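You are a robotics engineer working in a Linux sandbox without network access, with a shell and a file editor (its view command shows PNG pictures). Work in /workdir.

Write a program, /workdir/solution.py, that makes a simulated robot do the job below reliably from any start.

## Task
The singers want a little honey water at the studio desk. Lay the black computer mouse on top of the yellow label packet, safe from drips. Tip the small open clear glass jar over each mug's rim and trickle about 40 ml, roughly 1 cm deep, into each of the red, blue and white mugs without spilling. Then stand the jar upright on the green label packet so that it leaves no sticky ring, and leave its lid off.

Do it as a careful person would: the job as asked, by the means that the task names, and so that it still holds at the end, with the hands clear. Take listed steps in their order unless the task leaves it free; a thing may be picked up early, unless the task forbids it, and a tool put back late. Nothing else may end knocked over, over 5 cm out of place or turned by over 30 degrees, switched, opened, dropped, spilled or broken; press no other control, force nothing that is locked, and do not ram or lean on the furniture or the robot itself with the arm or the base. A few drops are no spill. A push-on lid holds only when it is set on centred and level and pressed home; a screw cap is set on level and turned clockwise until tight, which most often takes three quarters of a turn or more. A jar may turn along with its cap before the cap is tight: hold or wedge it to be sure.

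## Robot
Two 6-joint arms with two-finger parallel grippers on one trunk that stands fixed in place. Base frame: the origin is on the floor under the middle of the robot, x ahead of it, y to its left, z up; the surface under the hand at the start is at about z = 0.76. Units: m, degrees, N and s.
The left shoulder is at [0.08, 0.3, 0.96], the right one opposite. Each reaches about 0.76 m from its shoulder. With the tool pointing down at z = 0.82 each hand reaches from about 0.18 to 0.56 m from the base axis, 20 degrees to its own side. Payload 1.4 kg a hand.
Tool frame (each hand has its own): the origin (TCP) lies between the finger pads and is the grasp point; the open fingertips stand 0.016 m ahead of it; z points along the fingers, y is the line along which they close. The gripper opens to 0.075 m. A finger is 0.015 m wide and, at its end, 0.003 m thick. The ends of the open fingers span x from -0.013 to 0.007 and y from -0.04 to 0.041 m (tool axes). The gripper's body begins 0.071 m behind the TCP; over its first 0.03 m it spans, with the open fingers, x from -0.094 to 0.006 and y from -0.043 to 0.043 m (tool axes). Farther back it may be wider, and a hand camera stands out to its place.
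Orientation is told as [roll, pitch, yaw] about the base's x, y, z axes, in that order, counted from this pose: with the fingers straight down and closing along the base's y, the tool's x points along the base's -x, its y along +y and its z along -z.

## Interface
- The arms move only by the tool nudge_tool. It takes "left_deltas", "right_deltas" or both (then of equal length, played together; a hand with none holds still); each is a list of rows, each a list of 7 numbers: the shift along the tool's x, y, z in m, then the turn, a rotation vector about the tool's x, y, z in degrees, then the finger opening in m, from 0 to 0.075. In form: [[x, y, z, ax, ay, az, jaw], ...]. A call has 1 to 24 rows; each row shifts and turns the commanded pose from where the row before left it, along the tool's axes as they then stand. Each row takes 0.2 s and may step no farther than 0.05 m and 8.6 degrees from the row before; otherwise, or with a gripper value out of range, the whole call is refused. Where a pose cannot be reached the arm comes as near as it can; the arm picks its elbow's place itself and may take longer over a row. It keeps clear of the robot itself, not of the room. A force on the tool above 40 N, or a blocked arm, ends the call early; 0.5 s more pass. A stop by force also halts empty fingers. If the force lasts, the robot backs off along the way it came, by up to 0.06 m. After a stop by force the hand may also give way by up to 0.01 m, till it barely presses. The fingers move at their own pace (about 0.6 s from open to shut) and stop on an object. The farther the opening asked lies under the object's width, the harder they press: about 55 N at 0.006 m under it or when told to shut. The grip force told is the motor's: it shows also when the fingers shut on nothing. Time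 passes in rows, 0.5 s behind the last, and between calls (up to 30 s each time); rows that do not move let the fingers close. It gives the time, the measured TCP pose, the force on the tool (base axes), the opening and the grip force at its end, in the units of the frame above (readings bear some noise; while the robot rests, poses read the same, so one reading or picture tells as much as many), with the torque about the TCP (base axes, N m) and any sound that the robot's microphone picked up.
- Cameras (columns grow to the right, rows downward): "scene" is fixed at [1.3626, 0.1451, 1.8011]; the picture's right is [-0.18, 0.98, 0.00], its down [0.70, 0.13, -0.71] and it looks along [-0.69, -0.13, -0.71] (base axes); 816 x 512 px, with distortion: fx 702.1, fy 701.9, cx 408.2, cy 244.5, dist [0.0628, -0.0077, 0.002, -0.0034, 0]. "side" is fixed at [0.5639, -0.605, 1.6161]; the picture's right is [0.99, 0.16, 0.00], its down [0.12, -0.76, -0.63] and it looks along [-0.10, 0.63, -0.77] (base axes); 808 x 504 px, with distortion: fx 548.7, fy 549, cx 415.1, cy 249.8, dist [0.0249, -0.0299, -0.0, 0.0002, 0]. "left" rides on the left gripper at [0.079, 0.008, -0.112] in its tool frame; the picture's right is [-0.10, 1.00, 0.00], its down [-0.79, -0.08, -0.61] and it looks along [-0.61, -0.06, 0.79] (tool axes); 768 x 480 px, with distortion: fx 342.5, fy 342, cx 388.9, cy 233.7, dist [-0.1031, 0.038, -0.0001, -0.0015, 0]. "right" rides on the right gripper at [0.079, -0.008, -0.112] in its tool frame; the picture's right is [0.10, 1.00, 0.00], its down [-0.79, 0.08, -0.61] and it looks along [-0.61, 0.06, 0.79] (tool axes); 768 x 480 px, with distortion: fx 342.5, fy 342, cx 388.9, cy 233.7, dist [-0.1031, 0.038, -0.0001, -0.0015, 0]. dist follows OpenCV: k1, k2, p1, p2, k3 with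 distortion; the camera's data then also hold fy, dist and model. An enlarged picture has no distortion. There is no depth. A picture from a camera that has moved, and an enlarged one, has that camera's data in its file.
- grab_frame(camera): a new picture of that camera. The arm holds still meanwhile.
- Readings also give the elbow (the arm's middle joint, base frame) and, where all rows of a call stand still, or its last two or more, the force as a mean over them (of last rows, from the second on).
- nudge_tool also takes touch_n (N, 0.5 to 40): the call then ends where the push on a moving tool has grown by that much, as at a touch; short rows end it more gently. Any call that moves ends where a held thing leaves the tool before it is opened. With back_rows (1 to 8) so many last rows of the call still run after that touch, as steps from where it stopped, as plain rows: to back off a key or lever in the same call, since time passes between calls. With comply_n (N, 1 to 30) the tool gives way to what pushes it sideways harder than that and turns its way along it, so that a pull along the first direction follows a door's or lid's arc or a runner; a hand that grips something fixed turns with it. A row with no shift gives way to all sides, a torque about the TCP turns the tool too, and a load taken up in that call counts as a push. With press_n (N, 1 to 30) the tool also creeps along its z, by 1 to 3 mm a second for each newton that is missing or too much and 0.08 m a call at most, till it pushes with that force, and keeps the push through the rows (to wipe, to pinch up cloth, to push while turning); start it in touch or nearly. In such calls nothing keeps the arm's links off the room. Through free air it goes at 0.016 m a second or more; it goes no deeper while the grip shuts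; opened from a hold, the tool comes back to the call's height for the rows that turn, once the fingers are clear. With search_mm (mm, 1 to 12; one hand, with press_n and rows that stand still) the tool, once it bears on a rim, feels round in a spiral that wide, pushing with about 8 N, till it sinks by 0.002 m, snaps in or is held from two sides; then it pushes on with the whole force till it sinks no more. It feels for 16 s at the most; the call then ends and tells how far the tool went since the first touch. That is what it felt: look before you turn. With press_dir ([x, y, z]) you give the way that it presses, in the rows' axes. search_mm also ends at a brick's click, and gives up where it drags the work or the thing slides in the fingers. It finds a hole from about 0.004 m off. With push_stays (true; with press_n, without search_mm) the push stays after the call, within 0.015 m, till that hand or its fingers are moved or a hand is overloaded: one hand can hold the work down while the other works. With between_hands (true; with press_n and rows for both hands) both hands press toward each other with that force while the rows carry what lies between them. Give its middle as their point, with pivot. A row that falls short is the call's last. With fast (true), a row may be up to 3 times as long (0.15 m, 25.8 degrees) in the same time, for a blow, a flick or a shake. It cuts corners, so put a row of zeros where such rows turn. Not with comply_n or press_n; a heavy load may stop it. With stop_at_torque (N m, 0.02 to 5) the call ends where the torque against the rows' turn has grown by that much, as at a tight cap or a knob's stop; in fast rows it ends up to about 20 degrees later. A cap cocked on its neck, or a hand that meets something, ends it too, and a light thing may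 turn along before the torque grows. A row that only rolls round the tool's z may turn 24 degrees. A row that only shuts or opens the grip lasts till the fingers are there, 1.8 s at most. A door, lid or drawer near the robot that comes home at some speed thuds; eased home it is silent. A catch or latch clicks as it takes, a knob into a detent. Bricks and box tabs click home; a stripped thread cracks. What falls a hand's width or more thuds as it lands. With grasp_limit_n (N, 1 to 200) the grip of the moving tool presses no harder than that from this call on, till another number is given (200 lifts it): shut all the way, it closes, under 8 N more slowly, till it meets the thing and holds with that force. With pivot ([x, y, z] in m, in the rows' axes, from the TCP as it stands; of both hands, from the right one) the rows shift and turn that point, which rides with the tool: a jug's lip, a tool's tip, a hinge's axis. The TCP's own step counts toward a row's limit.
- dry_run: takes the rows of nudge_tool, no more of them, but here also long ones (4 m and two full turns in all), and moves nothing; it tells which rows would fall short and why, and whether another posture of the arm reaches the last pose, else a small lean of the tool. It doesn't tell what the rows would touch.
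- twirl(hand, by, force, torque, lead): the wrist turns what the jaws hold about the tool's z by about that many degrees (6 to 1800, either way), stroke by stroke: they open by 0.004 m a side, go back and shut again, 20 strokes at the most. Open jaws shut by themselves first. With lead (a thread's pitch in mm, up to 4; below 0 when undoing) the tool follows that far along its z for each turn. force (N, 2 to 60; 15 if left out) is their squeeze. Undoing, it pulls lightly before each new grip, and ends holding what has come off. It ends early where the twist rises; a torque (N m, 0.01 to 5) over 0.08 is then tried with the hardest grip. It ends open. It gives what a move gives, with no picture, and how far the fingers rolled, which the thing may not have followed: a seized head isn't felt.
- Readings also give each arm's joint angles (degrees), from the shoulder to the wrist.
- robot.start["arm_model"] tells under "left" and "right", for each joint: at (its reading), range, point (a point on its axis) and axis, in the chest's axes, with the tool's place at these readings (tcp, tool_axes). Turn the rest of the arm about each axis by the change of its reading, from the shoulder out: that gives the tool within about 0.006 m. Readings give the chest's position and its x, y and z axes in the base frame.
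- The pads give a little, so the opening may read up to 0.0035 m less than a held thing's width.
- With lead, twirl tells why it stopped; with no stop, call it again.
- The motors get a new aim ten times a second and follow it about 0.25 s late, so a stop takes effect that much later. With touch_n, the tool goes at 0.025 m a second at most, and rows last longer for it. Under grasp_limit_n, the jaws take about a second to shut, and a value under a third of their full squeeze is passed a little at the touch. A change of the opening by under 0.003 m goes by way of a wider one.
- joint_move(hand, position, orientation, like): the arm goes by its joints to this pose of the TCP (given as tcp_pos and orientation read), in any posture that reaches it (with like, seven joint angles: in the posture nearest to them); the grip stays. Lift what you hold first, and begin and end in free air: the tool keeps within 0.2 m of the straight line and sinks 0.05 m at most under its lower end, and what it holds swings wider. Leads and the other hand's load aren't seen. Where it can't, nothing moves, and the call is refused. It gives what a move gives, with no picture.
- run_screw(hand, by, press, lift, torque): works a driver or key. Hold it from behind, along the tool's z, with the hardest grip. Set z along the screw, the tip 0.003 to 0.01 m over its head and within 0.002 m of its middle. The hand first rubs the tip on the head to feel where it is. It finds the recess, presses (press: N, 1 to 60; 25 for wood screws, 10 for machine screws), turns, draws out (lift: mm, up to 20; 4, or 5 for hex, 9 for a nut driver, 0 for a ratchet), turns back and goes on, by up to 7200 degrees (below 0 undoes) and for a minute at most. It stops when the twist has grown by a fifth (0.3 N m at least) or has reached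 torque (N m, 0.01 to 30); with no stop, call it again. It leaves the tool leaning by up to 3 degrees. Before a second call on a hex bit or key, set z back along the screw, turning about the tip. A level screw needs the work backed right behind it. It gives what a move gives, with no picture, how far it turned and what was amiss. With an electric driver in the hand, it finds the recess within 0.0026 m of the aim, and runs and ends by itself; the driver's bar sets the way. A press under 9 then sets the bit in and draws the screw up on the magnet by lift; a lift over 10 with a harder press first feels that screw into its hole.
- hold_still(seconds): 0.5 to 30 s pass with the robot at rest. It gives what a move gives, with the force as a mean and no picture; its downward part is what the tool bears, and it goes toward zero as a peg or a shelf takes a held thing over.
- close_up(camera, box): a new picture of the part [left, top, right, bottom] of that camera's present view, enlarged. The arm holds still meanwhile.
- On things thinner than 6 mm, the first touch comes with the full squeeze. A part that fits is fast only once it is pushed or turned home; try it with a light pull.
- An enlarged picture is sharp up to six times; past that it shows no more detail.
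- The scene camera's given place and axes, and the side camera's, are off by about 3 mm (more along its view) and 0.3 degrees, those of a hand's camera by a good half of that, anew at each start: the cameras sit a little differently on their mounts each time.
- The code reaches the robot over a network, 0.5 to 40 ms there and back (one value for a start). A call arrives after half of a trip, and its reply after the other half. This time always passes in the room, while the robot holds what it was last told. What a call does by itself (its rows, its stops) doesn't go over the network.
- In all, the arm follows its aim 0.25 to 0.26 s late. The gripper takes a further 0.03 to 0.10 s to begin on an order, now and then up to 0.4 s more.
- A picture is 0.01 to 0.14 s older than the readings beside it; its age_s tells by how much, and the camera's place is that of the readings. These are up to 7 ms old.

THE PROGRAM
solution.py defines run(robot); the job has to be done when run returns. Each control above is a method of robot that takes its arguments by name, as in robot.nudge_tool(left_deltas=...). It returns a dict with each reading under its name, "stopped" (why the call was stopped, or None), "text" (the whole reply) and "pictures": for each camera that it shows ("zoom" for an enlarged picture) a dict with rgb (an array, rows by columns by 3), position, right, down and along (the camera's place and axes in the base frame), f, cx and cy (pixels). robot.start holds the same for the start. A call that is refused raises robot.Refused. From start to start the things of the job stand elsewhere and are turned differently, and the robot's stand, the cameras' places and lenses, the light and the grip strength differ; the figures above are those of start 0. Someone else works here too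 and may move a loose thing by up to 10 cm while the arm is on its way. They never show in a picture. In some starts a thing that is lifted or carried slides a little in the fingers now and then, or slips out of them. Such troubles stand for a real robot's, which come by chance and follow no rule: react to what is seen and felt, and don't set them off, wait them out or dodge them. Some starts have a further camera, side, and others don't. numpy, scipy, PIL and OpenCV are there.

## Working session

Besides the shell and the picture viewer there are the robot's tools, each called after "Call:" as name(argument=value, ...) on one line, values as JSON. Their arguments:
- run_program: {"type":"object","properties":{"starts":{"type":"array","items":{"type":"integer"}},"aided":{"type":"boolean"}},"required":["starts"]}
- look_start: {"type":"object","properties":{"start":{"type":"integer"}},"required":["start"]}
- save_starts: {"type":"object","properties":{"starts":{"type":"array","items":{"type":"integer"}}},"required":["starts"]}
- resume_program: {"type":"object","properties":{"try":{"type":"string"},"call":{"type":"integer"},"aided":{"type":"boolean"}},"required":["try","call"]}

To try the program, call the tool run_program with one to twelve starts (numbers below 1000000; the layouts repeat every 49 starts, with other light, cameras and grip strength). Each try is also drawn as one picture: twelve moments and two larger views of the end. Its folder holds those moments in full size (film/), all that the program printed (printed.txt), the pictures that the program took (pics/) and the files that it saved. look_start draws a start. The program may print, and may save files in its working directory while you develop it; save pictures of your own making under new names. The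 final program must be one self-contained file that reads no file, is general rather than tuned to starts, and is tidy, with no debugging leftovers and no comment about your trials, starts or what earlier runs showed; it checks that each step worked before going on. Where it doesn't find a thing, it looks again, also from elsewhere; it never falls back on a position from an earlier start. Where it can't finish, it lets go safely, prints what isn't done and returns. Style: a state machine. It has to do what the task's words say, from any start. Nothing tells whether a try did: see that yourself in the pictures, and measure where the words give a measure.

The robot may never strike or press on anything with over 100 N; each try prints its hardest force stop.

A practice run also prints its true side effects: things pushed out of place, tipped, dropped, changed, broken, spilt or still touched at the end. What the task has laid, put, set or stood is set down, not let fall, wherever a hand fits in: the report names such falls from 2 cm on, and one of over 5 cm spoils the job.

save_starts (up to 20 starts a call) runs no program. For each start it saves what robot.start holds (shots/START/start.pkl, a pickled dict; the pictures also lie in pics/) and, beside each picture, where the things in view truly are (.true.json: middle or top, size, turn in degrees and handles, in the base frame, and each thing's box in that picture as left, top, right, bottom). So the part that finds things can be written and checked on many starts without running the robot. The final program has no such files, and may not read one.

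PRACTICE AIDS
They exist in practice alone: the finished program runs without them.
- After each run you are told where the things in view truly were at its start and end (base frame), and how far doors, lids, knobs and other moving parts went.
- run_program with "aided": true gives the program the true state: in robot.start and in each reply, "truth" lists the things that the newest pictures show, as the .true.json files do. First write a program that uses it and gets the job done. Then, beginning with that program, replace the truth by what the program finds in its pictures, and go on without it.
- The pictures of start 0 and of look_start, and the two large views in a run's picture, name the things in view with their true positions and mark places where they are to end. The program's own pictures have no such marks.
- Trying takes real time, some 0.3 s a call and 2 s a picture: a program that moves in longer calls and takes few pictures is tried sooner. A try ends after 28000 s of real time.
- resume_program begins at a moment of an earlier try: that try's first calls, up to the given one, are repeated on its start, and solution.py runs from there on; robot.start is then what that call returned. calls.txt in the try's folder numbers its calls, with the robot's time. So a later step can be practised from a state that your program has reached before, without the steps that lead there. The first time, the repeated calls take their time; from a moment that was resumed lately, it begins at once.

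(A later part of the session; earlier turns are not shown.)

```bash
cd /workdir && cat src/d_world.py src/e_arm.py
```

```text
# ----------------------------------------------------------------------------------------------
# The estimate: one Kalman filter holds the things' places and the errors of cameras and arms.
# ----------------------------------------------------------------------------------------------

def read_pose(reply, hand):
    pose = shift(*reply[hand + "_tcp_pos"])
    pose[:3, :3] = Rotation.from_euler("xyz", reply[hand + "_orientation"], degrees=True).as_matrix()
    return pose @ spin(Y, np.pi)


class Belief:
    """A normal distribution over named groups of six numbers."""

    def __init__(self, keys):
        self.slots = {key: slice(6 * k, 6 * k + 6) for k, key in enumerate(keys)}
        self.mean = np.zeros(6 * len(keys))
        self.cov = np.zeros((len(self.mean),) * 2)

    def __getitem__(self, key):
        return self.mean[self.slots[key]]

    def loosen(self, key, spread, keep=1.0):
        """Keep a share of what is known of a group, and add new doubt."""
        slot = self.slots[key]
        share = np.ones(len(self.mean))
        share[slot] = keep
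        self.mean = self.mean * share
        self.cov = self.cov * np.outer(share, share)
        self.cov[slot, slot] += np.diag(np.square(spread))

    def slopes(self, pose_of, keys):
        """How a pose shifts and turns, about the base's origin, with each of the numbers."""
        undo, slopes = inverse(pose_of()), np.zeros((6, len(self.mean)))
        for index in np.r_[tuple(self.slots[key] for key in keys)]:
            self.mean[index] += 1e-6
            change = pose_of() @ undo
            self.mean[index] -= 1e-6
            slopes[:, index] = change[[0, 1, 2, 2, 0, 1], [3, 3, 3, 1, 2, 0]] / 1e-6
        return slopes


# An outline as it should show in a view. slopes: the thing's move against the camera for each
# number of the belief; flow: the pixels' move for each part of that; noise: the model's own error.
Sighting = namedtuple("Sighting", "name pixels normals skin flow slopes noise scale share roughness")


class World:
    def __init__(self, start):
        self.cameras = list(start["pictures"])
        self.fixed = [camera for camera in self.cameras if camera not in HANDS]
        self.lenses = {camera: View(camera, picture) for camera, picture in start["pictures"].items()}
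        self.chains = {hand: Chain(start["arm_model"][hand], np.array(start["chest position"])) for hand in HANDS}
        self.belief = Belief([*SHAPES, *[("mount", camera) for camera in self.cameras],
                              *[(error, hand) for hand in HANDS for error in ARM_ERRORS]])
        self.mounts, self.joints, self.openings = {}, {}, {}
        self.anchors, self.holders = {}, {}
        self.handles, self.redness = {}, {}
        self.weights, self.load_points = dict.fromkeys(HANDS, 0.0), dict.fromkeys(HANDS, np.zeros(3))
        for camera, picture in start["pictures"].items():
            self.mounts[camera] = camera_pose(picture)
            if camera in HANDS:
                self.mounts[camera] = inverse(read_pose(start, camera)) @ self.mounts[camera]
            self.belief.loosen(("mount", camera), HAND_MOUNT_ERROR if camera in HANDS else FIXED_MOUNT_ERROR)
        for hand in HANDS:
            for error, spread in ARM_ERRORS.items():
                self.belief.loosen((error, hand), spread)
        self.take_readings(start)

    def take_readings(self, reply):
        for hand in HANDS:
            joints = self.chains[hand].solve(read_pose(reply, hand))[0]
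            keep = np.exp(-np.linalg.norm(joints - self.joints.get(hand, joints)) / PLAY_TRAVEL)
            self.belief.loosen(("play", hand), ARM_ERRORS["play"] * np.sqrt(1 - keep ** 2), keep)
            self.joints[hand], self.openings[hand] = joints, reply[hand + "_opening"]

    # Where everything is believed to be.

    def torques(self, hand, joints):
        """What the thing in a hand adds to the load on each joint."""
        return self.weights[hand] * self.chains[hand].levers(joints, self.load_points[hand])

    def joint_errors(self, hand, joints):
        belief = self.belief
        return belief["offset", hand] + belief["play", hand] + belief["flex", hand] * self.torques(hand, joints)

    def tool(self, hand):
        return self.chains[hand].tool(self.joints[hand] + self.joint_errors(hand, self.joints[hand]))

    def eye(self, camera):
        mount = self.mounts[camera] @ from_step(self.belief["mount", camera])
        return self.tool(camera) @ mount if camera in HANDS else mount

    def pose(self, name):
        if name in HANDS:
            return self.tool(name)
        if self.holders[name]:
            return self.tool(self.holders[name]) @ from_step(self.belief[name]) @ self.anchors[name]
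        return self.anchors[name] @ from_step(self.belief[name])

    def distance(self, name, points):
        """How far points (base frame) are from a thing."""
        pose = self.pose(name)
        if name in MUGS:
            pose = pose @ MUG.handle_turns[np.argmax(self.handles[name])]
        return SHAPES[name].distance(carry(inverse(pose), points))

    def standing(self):
        return [name for name in self.anchors if not self.holders[name]]

    def held(self, hand):
        return next((name for name in self.anchors if self.holders[name] == hand), None)

    def grip(self, name):
        """The pose of the tool in the frame of the thing that it holds."""
        return inverse(self.pose(name)) @ self.tool(self.holders[name])

    def mug(self, colour):
        return sorted(MUGS, key=self.redness.get)[("blue", "white", "red").index(colour)]

    def rests_on(self, name, packet):
        if not {name, packet} <= set(self.standing()):
            return False
        place = (inverse(self.pose(packet)) @ self.pose(name))[:3, 3]
        return bool(np.all(np.abs(place - [0, 0, PACKET.height]) < [0.024, 0.012, 0.006]))

    def put(self, name, pose, spread):
        """Start afresh with a thing that stands upright, about so far from this pose."""
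        turn_spread = 8 * DEG if len(SHAPES[name].turns) > 1 else 0
        self.anchors[name], self.holders[name] = shift(*pose[:3, 3]) @ spin(Z, bearing(pose[:3, 0])), None
        self.belief.loosen(name, [spread, spread, 0.0003, 0.001, 0.001, turn_spread], keep=0)
        self.handles[name] = np.zeros(len(MUG.handle_turns))

    def attach(self, name, hand, in_tool):
        """Start afresh with a thing that rides in a hand."""
        self.anchors[name], self.holders[name] = in_tool, hand
        self.belief.loosen(name, IN_GRIP * np.repeat([0.002, 1.2 * DEG], 3), keep=0)
        self.load_points[hand] = (in_tool @ shift(z=SHAPES[name].balance))[:3, 3]

    def forget(self, name):
        self.anchors.pop(name, None)

    # What a camera should see.

    def hidden(self, view, points, own=None):
        """Which points (base frame) the view misses: out of the picture, or behind a thing or an arm."""
        eye = self.eye(view.camera)
        local = carry(inverse(eye), points)
        pixels = view.project(local)
        hidden = ~view.covers(pixels) | (local[:, 2] < 0.03)
        if own in HANDS:
            return hidden
        lengths = np.linalg.norm(local, axis=1)[:, None]
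        rays = unit(eye[:3, 3] - points)
        probes = points[:, None] + rays[:, None] * np.minimum(np.arange(0.002, 0.3, 0.008), lengths)[..., None]
        for name in self.anchors:
            if name != own:
                hidden |= self.distance(name, probes).min(1) < 0.002
        for hand in HANDS:
            if hand == view.camera:
                mask = np.zeros(view.rgb.shape[:2], np.uint8)
                for piece in GRIPPER.pieces(self.openings[hand]):
                    hull = cv2.convexHull(np.int32(view.project(carry(inverse(eye) @ self.tool(hand), piece))))
                    cv2.fillConvexPoly(mask, hull, 1)
                    cv2.polylines(mask, [hull], True, 1, round(view.focal[0] / 35))
                hidden |= sample(mask, pixels[None])[0] > 0
            else:
                centres, radii = self.arm_balls(hand, self.tool(hand), self.openings[hand])
                offsets = centres - points[:, None]
                along = np.clip(np.einsum("pbc,pc->pb", offsets, rays), 0, lengths)
                hidden |= (np.linalg.norm(offsets - along[..., None] * rays[:, None], axis=2) < radii + 0.01).any(1)
        return hidden

    def arm_balls(self, hand, tools, opening):
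        """Centres and radii of balls that fill the hand and the arm's links at these tool poses."""
        chain, balls = self.chains[hand], GRIPPER.balls(opening)
        frames = chain.frames(chain.solve(tools)[0])
        centres = [carry(tools, balls[:, :3])] + [carry(f, link[:, :3]) for f, link in zip(frames, LINK_BALLS)]
        return np.concatenate(centres, axis=-2), np.vstack([balls, *LINK_BALLS])[:, 3]

    def sightings(self, view, names):
        def arm_keys(hand):
            return [(error, hand) for error in ARM_ERRORS if hand in HANDS]

        camera, found = view.camera, []
        eye = self.eye(camera)
        undo = inverse(eye)
        eye_slopes = self.belief.slopes(lambda: self.eye(camera), [("mount", camera), *arm_keys(camera)])
        for name in names:
            pose = self.pose(name)
            seen_from = (inverse(pose) @ eye)[:3, 3]
            if name in HANDS:
                (points, tangents), keys, roughness = GRIPPER.outline(self.openings[name]), arm_keys(name), 0.5
                skin = points
            else:
                (points, tangents), skin = SHAPES[name].outline(seen_from), SHAPES[name].skin(seen_from)
                keys, roughness = [name, *arm_keys(self.holders[name])], 2.0 if name == "mouse" else 1.0
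            shown = ~self.hidden(view, carry(pose, points), name)
            if shown.sum() < 16 or shown.mean() < 0.2:
                continue
            points, tangents = carry(pose, points[shown]), tangents[shown] @ (undo @ pose)[:3, :3].T
            pixels, normals = view.trace(carry(undo, points), tangents)
            middle = points.mean(0)
            moves = [*np.eye(3), *[np.cross(axis, points - middle) for axis in np.eye(3)]]
            flow = np.stack([view.project(carry(undo, points + 1e-5 * m)) - pixels for m in moves], -1) / 1e-5
            slopes = self.belief.slopes(lambda: self.pose(name), keys) - eye_slopes
            slopes[:3] += np.cross(slopes[3:].T, middle).T
            ray = middle - eye[:3, 3]
            scale = view.focal[0] / np.linalg.norm(ray)
            noise = np.diag([0.0003 ** 2 + (0.3 / scale) ** 2] * 3 + [(0.5 * DEG) ** 2] * 3)
            noise[:3, :3] += np.outer(ray, ray) * (0.008 + 0.3 / (0.08 * scale)) ** 2
            found.append(Sighting(name, pixels, normals, view.project(carry(undo @ pose, skin)), flow, slopes,
                                  noise * roughness ** 2, scale, shown.mean(), max(roughness, 1.0)))
        return found

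    def doubt(self, sighting):
        """How the middle of a sighting moves with the belief, and its covariance in pixels."""
        slopes = sighting.flow.mean(0) @ sighting.slopes
        return slopes, slopes @ self.belief.cov @ slopes.T + np.eye(2) * max(1.0, 0.001 * sighting.scale) ** 2

    # Fitting the belief to a picture.

    def snap(self, view, name):
        """Pull the belief to the best match of one outline within its range of doubt."""
        for sighting in self.sightings(view, [name]):
            slopes, doubt = self.doubt(sighting)
            blur = int(np.clip(round(0.002 * sighting.scale), 1, 6))
            shifts = np.stack(grid(*[np.arange(-r, r, max(0.7 * blur, r / 35))
                                     for r in 3.5 * np.sqrt(np.diag(doubt))]), 1)
            oddness = np.einsum("hi,ij,hj->h", shifts, np.linalg.inv(doubt), shifts)
            score = (view.match_outline(sighting.pixels + shifts[:, None], sighting.normals, blur)
                     + 0.15 * view.match_colour(sighting.skin + shifts[:, None], SKINS[name]) - 0.004 * oddness)
            gain = self.belief.cov @ slopes.T @ np.linalg.inv(doubt)
            if score.max() > 0.25:
                self.belief.mean = self.belief.mean + gain @ shifts[np.argmax(score)]
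                self.belief.cov = self.belief.cov - gain @ doubt @ gain.T

    def refine(self, view, names, mean, cov, reaches=(0.006, 0.003, 0.0015)):
        """Update the prior (mean, cov) by the edges near the outlines; gives each outline's share of hits."""
        belief, support = self.belief, {}
        belief.cov = cov
        for reach in reaches:
            seen = self.sightings(view, names)
            if not seen:
                belief.mean, belief.cov = mean, cov
                return {}
            slopes = np.vstack([s.slopes for s in seen])
            doubt = slopes @ cov @ slopes.T + block_diag(*[s.noise for s in seen])
            firmness, expected = np.linalg.inv(doubt), slopes @ (mean - belief.mean)
            edges = [view.edges(s.pixels, s.normals, max(4.0, 1.5 * reach * s.scale)) for s in seen]
            flows = [np.einsum("pc,pcm->pm", s.normals, s.flow) for s in seen]
            moves = np.zeros(len(slopes))
            for width in np.geomspace(0.6 * reach, 0.3 * reach, 6):
                weights, pulls = [], []
                for s, (offsets, strengths), flow, move in zip(seen, edges, flows, moves.reshape(-1, 6)):
                    sigma = max(0.8, width * s.scale, 0.0004 * s.roughness * s.scale)
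                    chances = strengths * np.exp(-0.5 * ((offsets - (flow @ move)[:, None]) / sigma) ** 2)
                    total = chances.sum(1)
                    weight = 1 / ((total + 0.2) * (2 * max(0.8, 0.0005 * s.scale)) ** 2)
                    weights.append(flow.T @ (flow * (weight * total)[:, None]))
                    pulls.append(flow.T @ (weight * (chances * offsets).sum(1)))
                    support[s.name] = float(np.mean(total > 0.04))
                information = block_diag(*weights)
                moves = np.linalg.solve(firmness + information, firmness @ expected + np.concatenate(pulls))
            belief.mean = mean + cov @ slopes.T @ firmness @ (moves - expected)
        learnt = cov @ slopes.T @ np.linalg.solve(np.eye(len(doubt)) + information @ doubt, information) @ slopes @ cov
        belief.cov = cov - (learnt + learnt.T) / 2
        self.surprise = float((moves - expected) @ firmness @ (moves - expected))
        return {s.name: support[s.name] for s in seen}

    def observe(self, view, names):
        """Learn from a picture. Tells for each thing that should show in it how well it does (0 to 1)."""
        def accepted(support):
            return [name for name in support if support[name] > SHAPES[name].least_support]

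        belief = self.belief
        seen = sorted(self.sightings(view, names), key=lambda s: (s.name in GOALS) * 0.4 - s.share)
        if not seen:
            return {}
        names = [s.name for s in seen]
        mean, priors, trials = belief.mean.copy(), [belief.cov.copy()], []
        if view.camera in HANDS and len(names) > 1:
            belief.loosen(("play", view.camera), 3 * ARM_ERRORS["play"])
            priors.append(belief.cov)
        for first, widened in zip(*grid(range(min(len(names), 4)), range(len(priors)))):
            belief.mean, belief.cov = mean.copy(), priors[widened]
            for name in names[first:] + names[:first]:
                self.snap(view, name)
            support = self.refine(view, names, mean, priors[widened])
            trials.append((sum(support.values()) - 0.4 * widened, support, belief.mean, priors[widened]))
            if len(accepted(support)) >= min(len(names), 3):
                break
        _, support, belief.mean, cov = max(trials, key=lambda trial: trial[0])
        support.update(self.refine(view, accepted(support), mean, cov, (0.003, 0.0015)))
        for name in set(accepted(support)) & set(MUGS):
            self.weigh_handle(view, name)
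        return support

    def weigh_handle(self, view, name):
        """Add what a picture says for and against each direction of a mug's handle."""
        pose, undo = self.pose(name), inverse(self.eye(view.camera))
        blur = int(np.clip(round(0.002 * view.focal[0] / np.linalg.norm((undo @ pose)[:3, 3])), 2, 8))
        for k, turned in enumerate(pose @ MUG.handle_turns):
            local = undo @ turned
            points, tangents = MUG.handle_outline(inverse(local)[:3, 3])
            shown = ~self.hidden(view, carry(turned, points), name) if len(points) else []
            if np.any(shown):
                pixels, normals = view.trace(carry(local, points[shown]), tangents[shown] @ local[:3, :3].T)
                self.handles[name][k] += len(pixels) * (view.match_outline(pixels[None], normals, blur)[0] - 0.06)

    def weigh_colour(self, view, name):
        local = inverse(self.eye(view.camera)) @ self.pose(name)
        pixels = view.project(carry(local, MUG.glaze(inverse(local)[:3, 3])))[None]
        self.redness[name] = (view.match_colour(pixels, "red") - view.match_colour(pixels, "blue"))[0]

    def follow_slide(self, view, name):
        """Fit a held thing anew if it shows better after a slide or turn between the pads."""
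        belief, hand = self.belief, self.holders[name]
        before = self.anchors[name], belief.mean.copy(), belief.cov.copy()
        now, trials = inverse(self.grip(name)), []
        for drop, turn in zip(*grid([0, 0.004, 0.008, 0.012], np.array([0, -7, 7, -14, 14]) * DEG)):
            belief.mean, belief.cov = before[1].copy(), before[2] * 0
            self.attach(name, hand, spin(Y, turn) @ now @ shift(z=-drop))
            belief.loosen(name, IN_GRIP * np.repeat([0.003, 4 * DEG], 3))
            support = self.refine(view, [name], belief.mean.copy(), belief.cov)
            trials.append((support.get(name, 0), inverse(self.grip(name))))
        self.anchors[name], belief.mean, belief.cov = before
        support, in_tool = max(trials, key=lambda trial: trial[0] - 0.02 * apart(now, trial[1], 0.004, 4 * DEG))
        if support > SHAPES[name].least_support and apart(inverse(now), inverse(in_tool), 0.0025, 3 * DEG) > 1:
            self.attach(name, hand, in_tool)
        return support

    # Searching the desk.

    def search(self, view, name, count):
        """The free places at which the view best shows such a thing, as (score, pose)."""
        shape, colour, undo = SHAPES[name], SKINS[name], inverse(self.eye(view.camera))

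        def pixels_at(spots, points):
            return view.project(np.float32(carry(undo, spots))[:, None] + np.float32(points @ undo[:3, :3].T))

        spots = np.stack(grid(np.arange(0.05, 0.92, 0.004), np.arange(-0.68, 0.72, 0.004), [DESK_Z]), 1)
        spots = spots[(np.hypot(spots[:, 0], spots[:, 1]) > 0.22) & (np.hypot(spots[:, 0], spots[:, 1]) < 0.94)]
        for other in self.standing():
            gaps = self.distance(other, spots + [0, 0, 0.01])
            if SHAPES[other] is PACKET and name in GOALS:
                spots[gaps < 0, 2] += PACKET.height
            elif not (shape is PACKET and other in GOALS):
                spots = spots[np.linalg.norm(spots[:, :2] - self.pose(other)[:2, 3], axis=1) > 0.062]
        spots = spots[view.covers(pixels_at(spots, np.array([[0, 0, shape.height / 2]]))[:, 0])]
        tiles = np.floor(spots[:, :2] / 0.06) @ [1000, 1] + spots[:, 2]
        found = []
        for tile in np.unique(tiles):
            here = spots[tiles == tile]
            tinted = view.match_colour(pixels_at(here, arc(0.025, 0.9 * shape.height, spacing=0.012)[0]), colour)
            on_desk = view.match_colour(pixels_at(here, arc(0.085, 0, spacing=0.035)[0]), "wood")
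            here = here[(on_desk > 0.15) & (tinted >= shape.least_tint)]
            if len(here) == 0:
                continue
            middle = shift(*here.mean(0))
            blur = int(np.clip(round(0.003 * view.focal[0] / (undo @ middle)[2, 3]), 2, 6))
            for turn in spin(Z, shape.turns):
                local = undo @ middle @ turn
                eye = inverse(local)[:3, 3]
                points, tangents = shape.outline(eye)
                normals = view.trace(carry(local, points), tangents @ local[:3, :3].T)[1]
                score = (view.match_outline(pixels_at(here, carry(turn, points)), normals, blur)
                         + shape.tint_weight * view.match_colour(pixels_at(here, carry(turn, shape.skin(eye))), colour))
                found.append((score.max() / (1 + shape.tint_weight), shift(*here[np.argmax(score)]) @ turn))
        best = []
        for score, pose in sorted(found, key=lambda hit: -hit[0]):
            if len(best) < count and all(np.linalg.norm((pose - other)[:3, 3]) > 0.04 for _, other in best):
                best.append((score, pose))
        return best



# ----------------------------------------------------------------------------------------------
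# Moving an arm
# ----------------------------------------------------------------------------------------------

class Setback(Exception):
    """A step didn't work."""


class Arm:
    """Takes the true tool along given poses, making up for joint errors, sag and friction."""

    def __init__(self, robot, world, hand):
        self.robot, self.world, self.hand = robot, world, hand
        self.chain = world.chains[hand]
        self.command = world.joints[hand].copy()
        self.trim = np.zeros(6)
        self.jaw = OPEN

    def sag(self, joints):
        return self.world.torques(self.hand, joints) / STIFFNESS

    def lead(self):
        """How far the command is ahead of each joint, apart from the sag and from pressing on things."""
        joints = self.world.joints[self.hand]
        return self.trim + np.clip(self.command + self.sag(joints) - joints - self.trim, -3 * FRICTION, 3 * FRICTION)

    def follow(self, poses, weight=None):
        """Play one row for each pose, while the weight borne changes to the given one."""
        world, hand = self.world, self.hand
        begin = reached = world.joints[hand]
        lead, sense = self.lead(), np.zeros(6)
        aims = [self.chain.tool(self.command)]
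        weights = np.linspace(world.weights[hand], world.weights[hand] if weight is None else weight, len(poses) + 1)
        for joints, borne in zip(self.chain.solve(np.array(poses))[0], weights[1:]):
            world.weights[hand] = borne
            goal = joints - world.joint_errors(hand, joints)
            moving = np.abs(goal - reached) > 0.08 * DEG
            sense, reached = np.where(moving, np.sign(goal - reached), sense), np.where(moving, goal, reached)
            lead = lead + sense * np.maximum(FRICTION - sense * (lead - self.trim), 0)
            aim = np.clip(goal + lead - self.sag(goal), *self.chain.limits.T)
            pose = self.chain.tool(aim)
            aims.extend(between(aims[-1], pose, apart(aims[-1], pose, 0.049, 8.5 * DEG)))
        rows = [[*(to_step(inverse(a) @ b) / np.repeat([1, DEG], 3)).tolist(), self.jaw]
                for a, b in zip(aims, aims[1:] + aims[-1:])]
        for first in range(0, len(rows), 24):
            reply = self.robot.nudge_tool(**{hand + "_deltas": rows[first:first + 24]})
            world.take_readings(reply)
            if reply["stopped"]:
                self.command = world.joints[hand] - self.sag(world.joints[hand])
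                raise Setback(reply["stopped"])
        self.command = aim
        moved = np.abs(world.joints[hand] - begin) > 0.15 * DEG
        self.trim += 0.4 * moved * (self.lead() - 1.2 * sense * FRICTION - self.trim)

    def slide(self, goal, pace=0.012):
        """Go straight, by so many metres a row."""
        tool = self.world.tool(self.hand)
        self.follow(between(tool, goal, apart(tool, goal, pace, 5 * DEG)))

    def travel(self, goal):
        tool = self.world.tool(self.hand)
        self.follow(self.chain.sweep(tool, goal, apart(tool, goal, 0.025, 6 * DEG)))

    def stay(self, weight=None):
        """Hold the pose while the fingers move, or a load is taken up or given over."""
        self.follow([self.world.tool(self.hand)] * 3, weight)
```

```bash
cd /workdir && cat src/f_plan.py dev/e7.py dev/rec.py dev/mk.sh dev/p.sh
```

```text
# ----------------------------------------------------------------------------------------------
# Planning. Candidates are weighed by a cost that grows as joints near their limits and as the arm
# nears other things; it is infinite for what can't be done. A grip is a tool pose in a thing's frame.
# ----------------------------------------------------------------------------------------------

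# side: 1 tips the jar to the hand's left, -1 to its right; forward: turned so far toward the fingertips;
# heading: of the stream; short: the lip stays so far on the arm's side of the mug's middle.
Pour = namedtuple("Pour", "side forward heading short")

# Height, dip and cost of the grips round the jar. Higher ones reach farther, and hold less surely.
JAR_GRIPS = [(0.044, 29 * DEG, 0.0), (0.039, 35 * DEG, 0.1), (0.037, 42 * DEG, 1.0),
             (0.051, 25 * DEG, 1.0), (0.057, 22 * DEG, 2.5)]
REGRIP_COST = 6.0


def shortfall(room, ample, least):
    """The cost of having less room than ample: 4 at the least that will do."""
    return np.where(room > least, (2 * np.maximum(ample - room, 0) / (ample - least)) ** 2, np.inf)


def lowest(poses, balls):
    return (carry(poses, balls[:, :3])[..., 2] - balls[:, 3]).min(-1)


def stretch(first, last, count):
    """For each pair of poses that are turned alike, so many on the line between them."""
    shares = np.linspace(0, 1, count)[:, None, None]
    return first[:, None] * (1 - shares) + last[:, None] * shares


class Planner:
    def __init__(self, world):
        self.world = world
        self.hand_balls = GRIPPER.balls(OPEN)

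    def swung(self, hand, outward):
        return shift(*self.world.chains[hand].foot) @ spin(Z, outward if hand == "left" else -outward)

    def lookout(self, hand, outward):
        """A high pose of the hand; a thing in it stays upright."""
        if self.world.held(hand):
            turn = self.world.grip(self.world.held(hand))
            turn[:3, 3] = 0
            return self.swung(hand, outward) @ shift(0.42, 0, 0.03) @ spin(Z, -bearing(turn[:3, 2])) @ turn
        return self.swung(hand, outward) @ shift(0.33, 0, 0.04) @ pointing(0, 65 * DEG)

    def raised(self, hand, tools, name=None, grips=None):
        """Tool poses lifted, with their load, to the height of travel; a stretched arm is drawn in."""
        chain, low = self.world.chains[hand], lowest(tools, self.hand_balls)
        if name:
            low = np.minimum(low, lowest(tools @ inverse(grips), SHAPES[name].balls))
        lifted = shift(z=np.maximum(CRUISE_Z - low, 0)) @ tools
        joints, spare = chain.solve(lifted)
        inward = np.clip(0.014 - spare, 0, 0.05)
        return shift(-inward * np.cos(joints[..., 0]), -inward * np.sin(joints[..., 0])) @ lifted

    def strain(self, hand, ways):
        """The cost of each way (a row of tool poses) for the joints."""
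        chain = self.world.chains[hand]
        joints, spare = chain.solve(ways)
        readings = joints - self.world.belief["offset", hand]
        room = np.minimum(readings - chain.limits[:, 0], chain.limits[:, 1] - readings).min(-1)
        return shortfall((room * (spare > 0.002)).min(-1), 14 * DEG, 3 * DEG)

    def crowding(self, hand, ways, name):
        """The cost of each way for the arm's nearness to the desk, the other arm and all things but one."""
        world = self.world
        centres, radii = world.arm_balls(hand, ways, OPEN)
        beside_other = carry(inverse(self.swung(HANDS[hand == "left"], PARKED)), centres)
        gaps = [world.distance(other, centres) for other in world.standing() if other != name]
        gaps.append(box_distance(beside_other, (-0.1, -0.08, -0.1), (0.38, 0.08, 0.5)))
        cost = sum(shortfall((gap - radii).min((1, 2)), 0.016, 0.001) for gap in gaps)
        return cost + shortfall((centres[..., 2] - radii)[..., radii > 0].min((1, 2)) - DESK_Z, 0.006, -0.004)

    def site_costs(self, hand, name, places, grips):
        """The cost of taking a thing up at each place, or of leaving it there, with each grip."""
        world = self.world
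        places, grips = np.broadcast_arrays(places, grips)
        tools = places @ grips
        backs = tools @ shift(z=-BACK)
        loaded = stretch(tools, self.raised(hand, tools, name, grips), 6)
        ways = np.concatenate([loaded, stretch(backs, tools, 4)[:, 1:3], stretch(backs, self.raised(hand, backs), 5)], 1)
        costs = self.strain(hand, ways)
        open_ = np.isfinite(costs)
        if open_.any():
            costs[open_] += self.crowding(hand, ways[open_], name)
            load = carry((loaded @ inverse(grips)[:, None])[open_], SHAPES[name].balls[:, :3])
            for other in world.standing():
                if other != name and SHAPES[other] is not PACKET:
                    costs[open_] += shortfall(world.distance(other, load).min((1, 2)), 0.008, -0.008)
        return costs

    def setting(self, hand, name, grip):
        """The cost and the pose, in its packet's frame, of the best way to leave a thing there."""
        along, turn = grid([0, -0.012, 0.012], np.arange(0, 360, 5) * DEG)
        spots = shift(along, 0, PACKET.height) @ spin(Z, turn)
        costs = (self.site_costs(hand, name, self.world.pose(GOALS[name]) @ spots, grip)
                 + 80 * np.abs(along) + 2 * (name == "mouse") * np.cos(turn) ** 2)
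        return costs.min(), spots[np.argmin(costs)]

    def mouse_grip(self):
        """The cost, hand and grip that take the mouse to its packet: across its waist, just off the desk."""
        end, skew, roll, dip = (DEG * angle for angle in grid([-90, 90], range(-12, 13, 6), range(-12, 13, 4),
                                                              range(40, 101, 5)))
        grips = spin(Z, end + skew) @ spin(X, roll) @ pointing(0, dip) @ shift(z=-0.008)
        grips = shift(z=0.003 - lowest(grips, self.hand_balls[self.hand_balls[:, 3] == 0])) @ grips
        awkwardness = (skew / (8 * DEG)) ** 2 + (roll / (6 * DEG)) ** 2 + ((dip - 75 * DEG) / (30 * DEG)) ** 2
        plans = [(np.inf, None, None)]
        for hand in HANDS:
            costs = self.site_costs(hand, "mouse", self.world.pose("mouse"), grips) + awkwardness
            for k in np.argsort(costs)[:25]:
                if costs[k] < min(plan[0] for plan in plans):
                    plans.append((costs[k] + self.setting(hand, "mouse", grips[k])[0], hand, grips[k]))
        return min(plans, key=lambda plan: plan[0])

    def pour_poses(self, hand, mug, grip, pour, tilts):
        """Tool poses that keep the lip over the mug, with all of jar and hand above the rims."""
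        side, forward, heading, short = (np.asarray(value)[..., None] for value in pour)
        centre = self.world.pose(mug)[:3, 3]
        outward = bearing(centre - self.world.chains[hand].foot)
        upright = np.clip(1 - np.asarray(tilts) / (45 * DEG), 0, 1)
        jars = (shift(*centre) @ spin(Z, outward) @ shift(-short * (1 + upright)) @ spin(Z, side * heading)
                @ shift(-0.004) @ spin(Y, tilts) @ shift(-JAR.lip_radius, 0, -JAR.height)
                @ spin(Z, side * (forward - np.pi / 2) - bearing(grip[:3, 2])))
        low = np.minimum(lowest(jars, JAR.balls), lowest(jars @ grip, self.hand_balls))
        floor = (1 - upright) * (centre[2] + MUG.height + RIM_GAP) + upright * CRUISE_Z
        return shift(z=floor - low) @ jars @ grip

    def pouring(self, hand, mug, grip, content):
        """The cost of the best way to pour a portion of the content into a mug, and that way."""
        pours = Pour(*grid([1, -1], np.array([9, 15, 24]) * DEG, np.arange(20, 171, 6) * DEG, [0, 0.008, 0.016]))
        tilts = np.linspace(0, JAR.brim_tilt(content - PORTION) + OVERSHOOT, 7)
        costs = (self.strain(hand, self.pour_poses(hand, mug, grip, pours, tilts)) + (pours.short / 0.011) ** 2
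                 + np.abs(pours.forward - 15 * DEG) / (10 * DEG) + ((pours.heading - 95 * DEG) / (70 * DEG)) ** 2)
        return costs.min(), Pour(*(value[np.argmin(costs)] for value in pours))

    def jar_grip(self, mugs, content):
        """The cost, hand and grip with which to take the jar, and how many of the mugs to serve with them.

        Where no grip reaches all, the jar rests on its packet in between and is gripped anew."""
        options = []
        for hand in HANDS:
            for height, dip, cost in JAR_GRIPS:
                grips = shift(z=height) @ pointing(np.arange(0, 360, 4) * DEG, dip) @ shift(z=-0.004)
                taking = self.site_costs(hand, "jar", self.world.pose("jar"), grips)
                taking += 0.3 * self.world.chains[hand].solve(self.world.pose("jar") @ grips)[0][:, 4] ** 2
                grip = grips[np.argmin(taking)]
                pours = [self.pouring(hand, mug, grip, content - k * PORTION)[0] for k, mug in enumerate(mugs)]
                options.append((hand, grip, taking.min(), pours, cost + self.setting(hand, "jar", grip)[0]))
        rest = {len(mugs): 0.0}
        for done in reversed(range(len(mugs))):
            rest[done] = min(REGRIP_COST + 2 * setting + sum(pours[done:until]) + rest[until]
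                             for *_, pours, setting in options for until in rest)
        if self.world.rests_on("jar", GOALS["jar"]) and mugs:
            del rest[0]
        return min(((taking + sum(pours[:until]) + setting + rest[until], hand, grip, until)
                    for hand, grip, taking, pours, setting in options for until in rest), key=lambda plan: plan[0])

def named(T):
    g=lambda n:[t for t in T if t['name']==n]
    o={'mouse':g('computer mouse')[0],'jar':g('honey jar')[0]}
    o.update(zip(['yellow packet','green packet'],g('label packet'))); o.update(zip(MUGS,g('mug')))
    return {k:shift(*t['centre'][:2],t['foot_top_z'][0])@spin(Z,t['yaw']*DEG)@shift(-.019*(k in MUGS)) for k,t in o.items()}
VARS=[(45,28,15,3,0),(45,28,15,-10,10),(45,28,5,-10,10),(55,23,4,-8,16),(55,23,12,-8,16),(38,38,15,3,0)]
def main(robot):
    import os,re
    for var in range(99):
        try: os.mkdir('/tmp/var%d'%var); break
        except FileExistsError: pass
    zg,dip,phi,lip,side=VARS[var%len(VARS)]; print('VARIANT',*VARS[var%len(VARS)]); phi*=DEG; dip*=DEG; lip*=.001; zg*=.001; side*=.001
    np.set_printoptions(precision=1,suppress=True,linewidth=190)
    w=World(robot.start); arms={h:Arm(robot,w,h) for h in HANDS}
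    for n,p in named(robot.start['truth']).items(): w.put(n,p,[5e-4,5e-4,2e-4,1e-3,1e-3,.006])
    def rep(h,T,s):
        a=arms[h]; r=robot.log[-1][2]; r['dbg']=dict(goal=a.goal,cmd=a.command,trim=a.trim.copy(),load=(w.weights[h],w.load_points[h]))
        print(len(robot.log)-1,h[0],r['time'],'err',(w.tool(h)-T)[:3,3]*1000,'dq',(w.joints[h]-a.goal)/DEG,r[h+'_opening'],s or '',r.get('sound',''))
    def lin(h,T,**k): rep(h,T,arms[h].follow(between(w.tool(h),T,**k)))
    def go(h,T):
        c=w.chains[h]; q0,q1=c.solve(w.tool(h))[0],c.solve(T)[0]
        n=int(max(np.abs(q1-q0).sum()/(10*DEG),np.linalg.norm(to_step(inverse(w.tool(h))@T)[3:])/(6*DEG),np.abs(q1-q0)[:3].max()/(3.5*DEG)))+1
        rep(h,T,arms[h].follow(c.tool(q0+(q1-q0)*np.linspace(0,1,n+1)[1:,None])))
    def look(cam,held=False):
        r=robot.grab_frame(camera=cam); v=View(cam,r['pictures'][cam])
        print('  look',len(robot.log)-1,cam,{k[0]:round(x,2) for k,x in w.observe(v,[n for n in w.anchors if held or not w.holders[n]]).items()},'lean %.1f'%(lean_of(w.pose('jar'))/DEG),[(x['tilt'],(carry(w.pose('jar'),np.array([[0,0,.048]]))[0]-x['centre'])*1000) for x in r['truth'] if x['name']=='honey jar'])
        robot.log[-1][2]['dbg']=dict(eye=w.eye(cam),poses={n:w.pose(n) for n in w.anchors})
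        return v
    def zoom(cam,P,half):
        l=w.lenses[cam]; p=carry(inverse(w.eye(cam) if cam in HANDS else w.mounts[cam]),np.array([P]))[0]; u=l.project(p); s=half*l.focal[0]/p[2]
        box=np.r_[np.maximum(u-s,0),np.minimum(u+s,l.size)].astype(int).tolist()
        try: robot.close_up(camera=cam,box=box); robot.log[-1][2]['dbg']=dict(eye=w.eye(cam),poses={n:w.pose(n) for n in w.anchors})
        except robot.Refused as e: print(e)
    def park(h): go(h,shift(*w.chains[h].foot)@spin(Z,45*DEG*(1 if h=='left' else -1))@shift(.33,0,.06)@pointing(0,60*DEG))
    spots=[w.pose(n)[:3,3]+[0,-.02,.03] for n in MUGS]
    def record():
        for cam in w.fixed:
            for P in spots: zoom(cam,P,.09)
    for h in HANDS: lin(h,shift(z=.07)@w.tool(h)); park(h)
    record()
    h='right'; grasp=lambda: shift(*w.pose('jar')[:3,3])@shift(z=zg)@pointing(12*DEG,dip)@shift(z=-.004)
    go(h,shift(z=.10)@grasp()@shift(z=-.08)@spin(Y,35*DEG)); v=look(h); w.refine(v,[h],w.belief.mean.copy(),w.belief.cov)
    for d in(.08,.04,.04,0): lin(h,grasp()@shift(z=-d),length=.01); look(h)
    arms[h].jaw=0.; T=w.tool(h); rep(h,T,arms[h].follow([T]*3))
    I=inverse(w.tool(h))@w.pose('jar'); c=carry(I,np.array([[0,0,zg]]))[0]; I=shift(c[0],0,c[2])@inverse(pointing(0,np.arctan2(-I[2,2],-I[0,2])))@shift(z=-zg)
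    w.put('jar',w.tool(h)@I,[.002,1e-4,.002,1e-3,1.0*DEG,1e-3],h); look(h,True)
    mass=.33; w.load_points[h]=carry(inverse(w.tool(h))@w.pose('jar'),np.array([[0,0,.037]]))[0]
    rep(h,T,arms[h].follow([T]*3,9.81*mass))
    lin(h,shift(z=.115)@T,length=.008); look(h); zoom(h,carry(w.pose('jar'),np.array([[0,0,.04]]))[0],.05)
    def pose(name,t):
        M=w.pose(name); I=inverse(w.pose('jar'))@w.tool(h); hd=bearing(M[:3,3]-w.chains[h].foot)+(100 if name!='white mug' else 150)*DEG-phi*.5
        base=shift(*M[:3,3])@spin(Z,hd)@shift(lip-.008*max(t-68*DEG,0)/(18*DEG),side,.095)
        Js=base@shift(z=np.arange(.015,.13,.001))@spin(Y,t)@shift(-.026,0,-.096)@spin(Z,phi-90*DEG)
        gb=GRIPPER.balls(.07); cl=np.minimum(MUG.distance(carry(inverse(M)@Js,JAR.balls[:,:3])).min(1),(MUG.distance(carry(inverse(M)@Js@I,gb[:,:3]))-gb[:,3]).min(1))
        return Js[np.argmax(cl>(.010 if t>45*DEG else .018))]@I
    for name,t1 in(('red mug',70.5),('blue mug',79),('white mug',87.5)):
        M=w.pose(name)[:3,3]; t0=t1-18
        lin(h,pose(name,0),length=.015); look(h)
        Ts=[pose(name,t*DEG) for t in np.r_[np.arange(4,t0-2,4),t0-1,t0]]; rep(h,Ts[-1],arms[h].follow(Ts)); look(h)
        lin(h,pose(name,(t0+1)*DEG),angle=DEG); look(h); print('   lip over rim',carry(w.pose('jar'),arc(.026,.096)[0])[:,2].min()-.855)
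        mass-=.04
        Ts=[pose(name,t*DEG) for t in t1-np.r_[13,8,3.5,.5,[0]*6,7,15,23,30,35,38]]; rep(h,Ts[-1],arms[h].follow(Ts,9.81*mass))
        zoom('scene',M+[0,-.02,.10],.06)
        Ts=[pose(name,t*DEG) for t in np.linspace(t1-38,0,10)[1:]]; rep(h,Ts[-1],arms[h].follow(Ts))
        look(h); zoom(h,carry(w.pose('jar'),np.array([[0,0,.04]]))[0],.05)
    K=w.pose('green packet')[:3,3]-[.008,.004,0]; I=inverse(w.pose('jar'))@w.tool(h); T=shift(*K)@shift(z=.02)@spin(Z,22*DEG-bearing(I[:3,2]))@I
    lin(h,shift(-.05,-.05,.10)@T,length=.015); look(h); lin(h,shift(z=.015)@T,length=.01); look(h)
    for z in(.005,0): lin(h,shift(z=z)@T,length=.002)
    rep(h,T,arms[h].follow([T]*4,0.))
    look(h); arms[h].jaw=OPEN; T=w.tool(h); rep(h,T,arms[h].follow([T]*3)); w.put('jar',shift(*w.pose('jar')[:2,3],.78),[.003,.003,3e-4,1e-3,1e-3,1e-3]); look(h)
    lin(h,T@shift(z=-.05),length=.008); lin(h,shift(z=.13)@T@shift(z=-.05)); go(h,shift(z=.16)@T@shift(z=-.12)); park(h)
    record()
import pickle,time
class Rec:
    def __init__(s,robot):
        s._r=robot; s.start=robot.start; s.Refused=robot.Refused; s.log=[('start',{},s._strip(robot.start))]
    def _strip(s,r):
        r=dict(r)
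        r['pictures']={c:{**{k:v for k,v in p.items() if k!='rgb'},'jpg':cv2.imencode('.jpg',p['rgb'][...,::-1],[1,97,cv2.IMWRITE_JPEG_SAMPLING_FACTOR,cv2.IMWRITE_JPEG_SAMPLING_FACTOR_444])[1]} for c,p in (r.get('pictures') or {}).items()}
        return r
    def __getattr__(s,n):
        f=getattr(s._r,n)
        def g(**k):
            t=time.time(); r=f(**k); q=s._strip(r); q['wall']=time.time()-t; s.log.append((n,k,q)); return r
        return g
    def save(s): pickle.dump(s.log,open('log.pkl','wb'))
def run(robot):
    robot=Rec(robot)
    try: main(robot)
    finally: robot.save(); print(' '*3000)
#!/bin/bash
cd /workdir; LC_ALL=C; cat src/*.py dev/rec.py "$@" > solution.py; python3 -c "import ast;ast.parse(open('solution.py').read())"
#!/bin/bash
sed "s/'//g;s/array(//g;s/  */ /g;s/\. / /g;s/\[ /[/g;s/: /:/g" /workdir/runs/$1/printed.txt | grep -v '^ *$'
```

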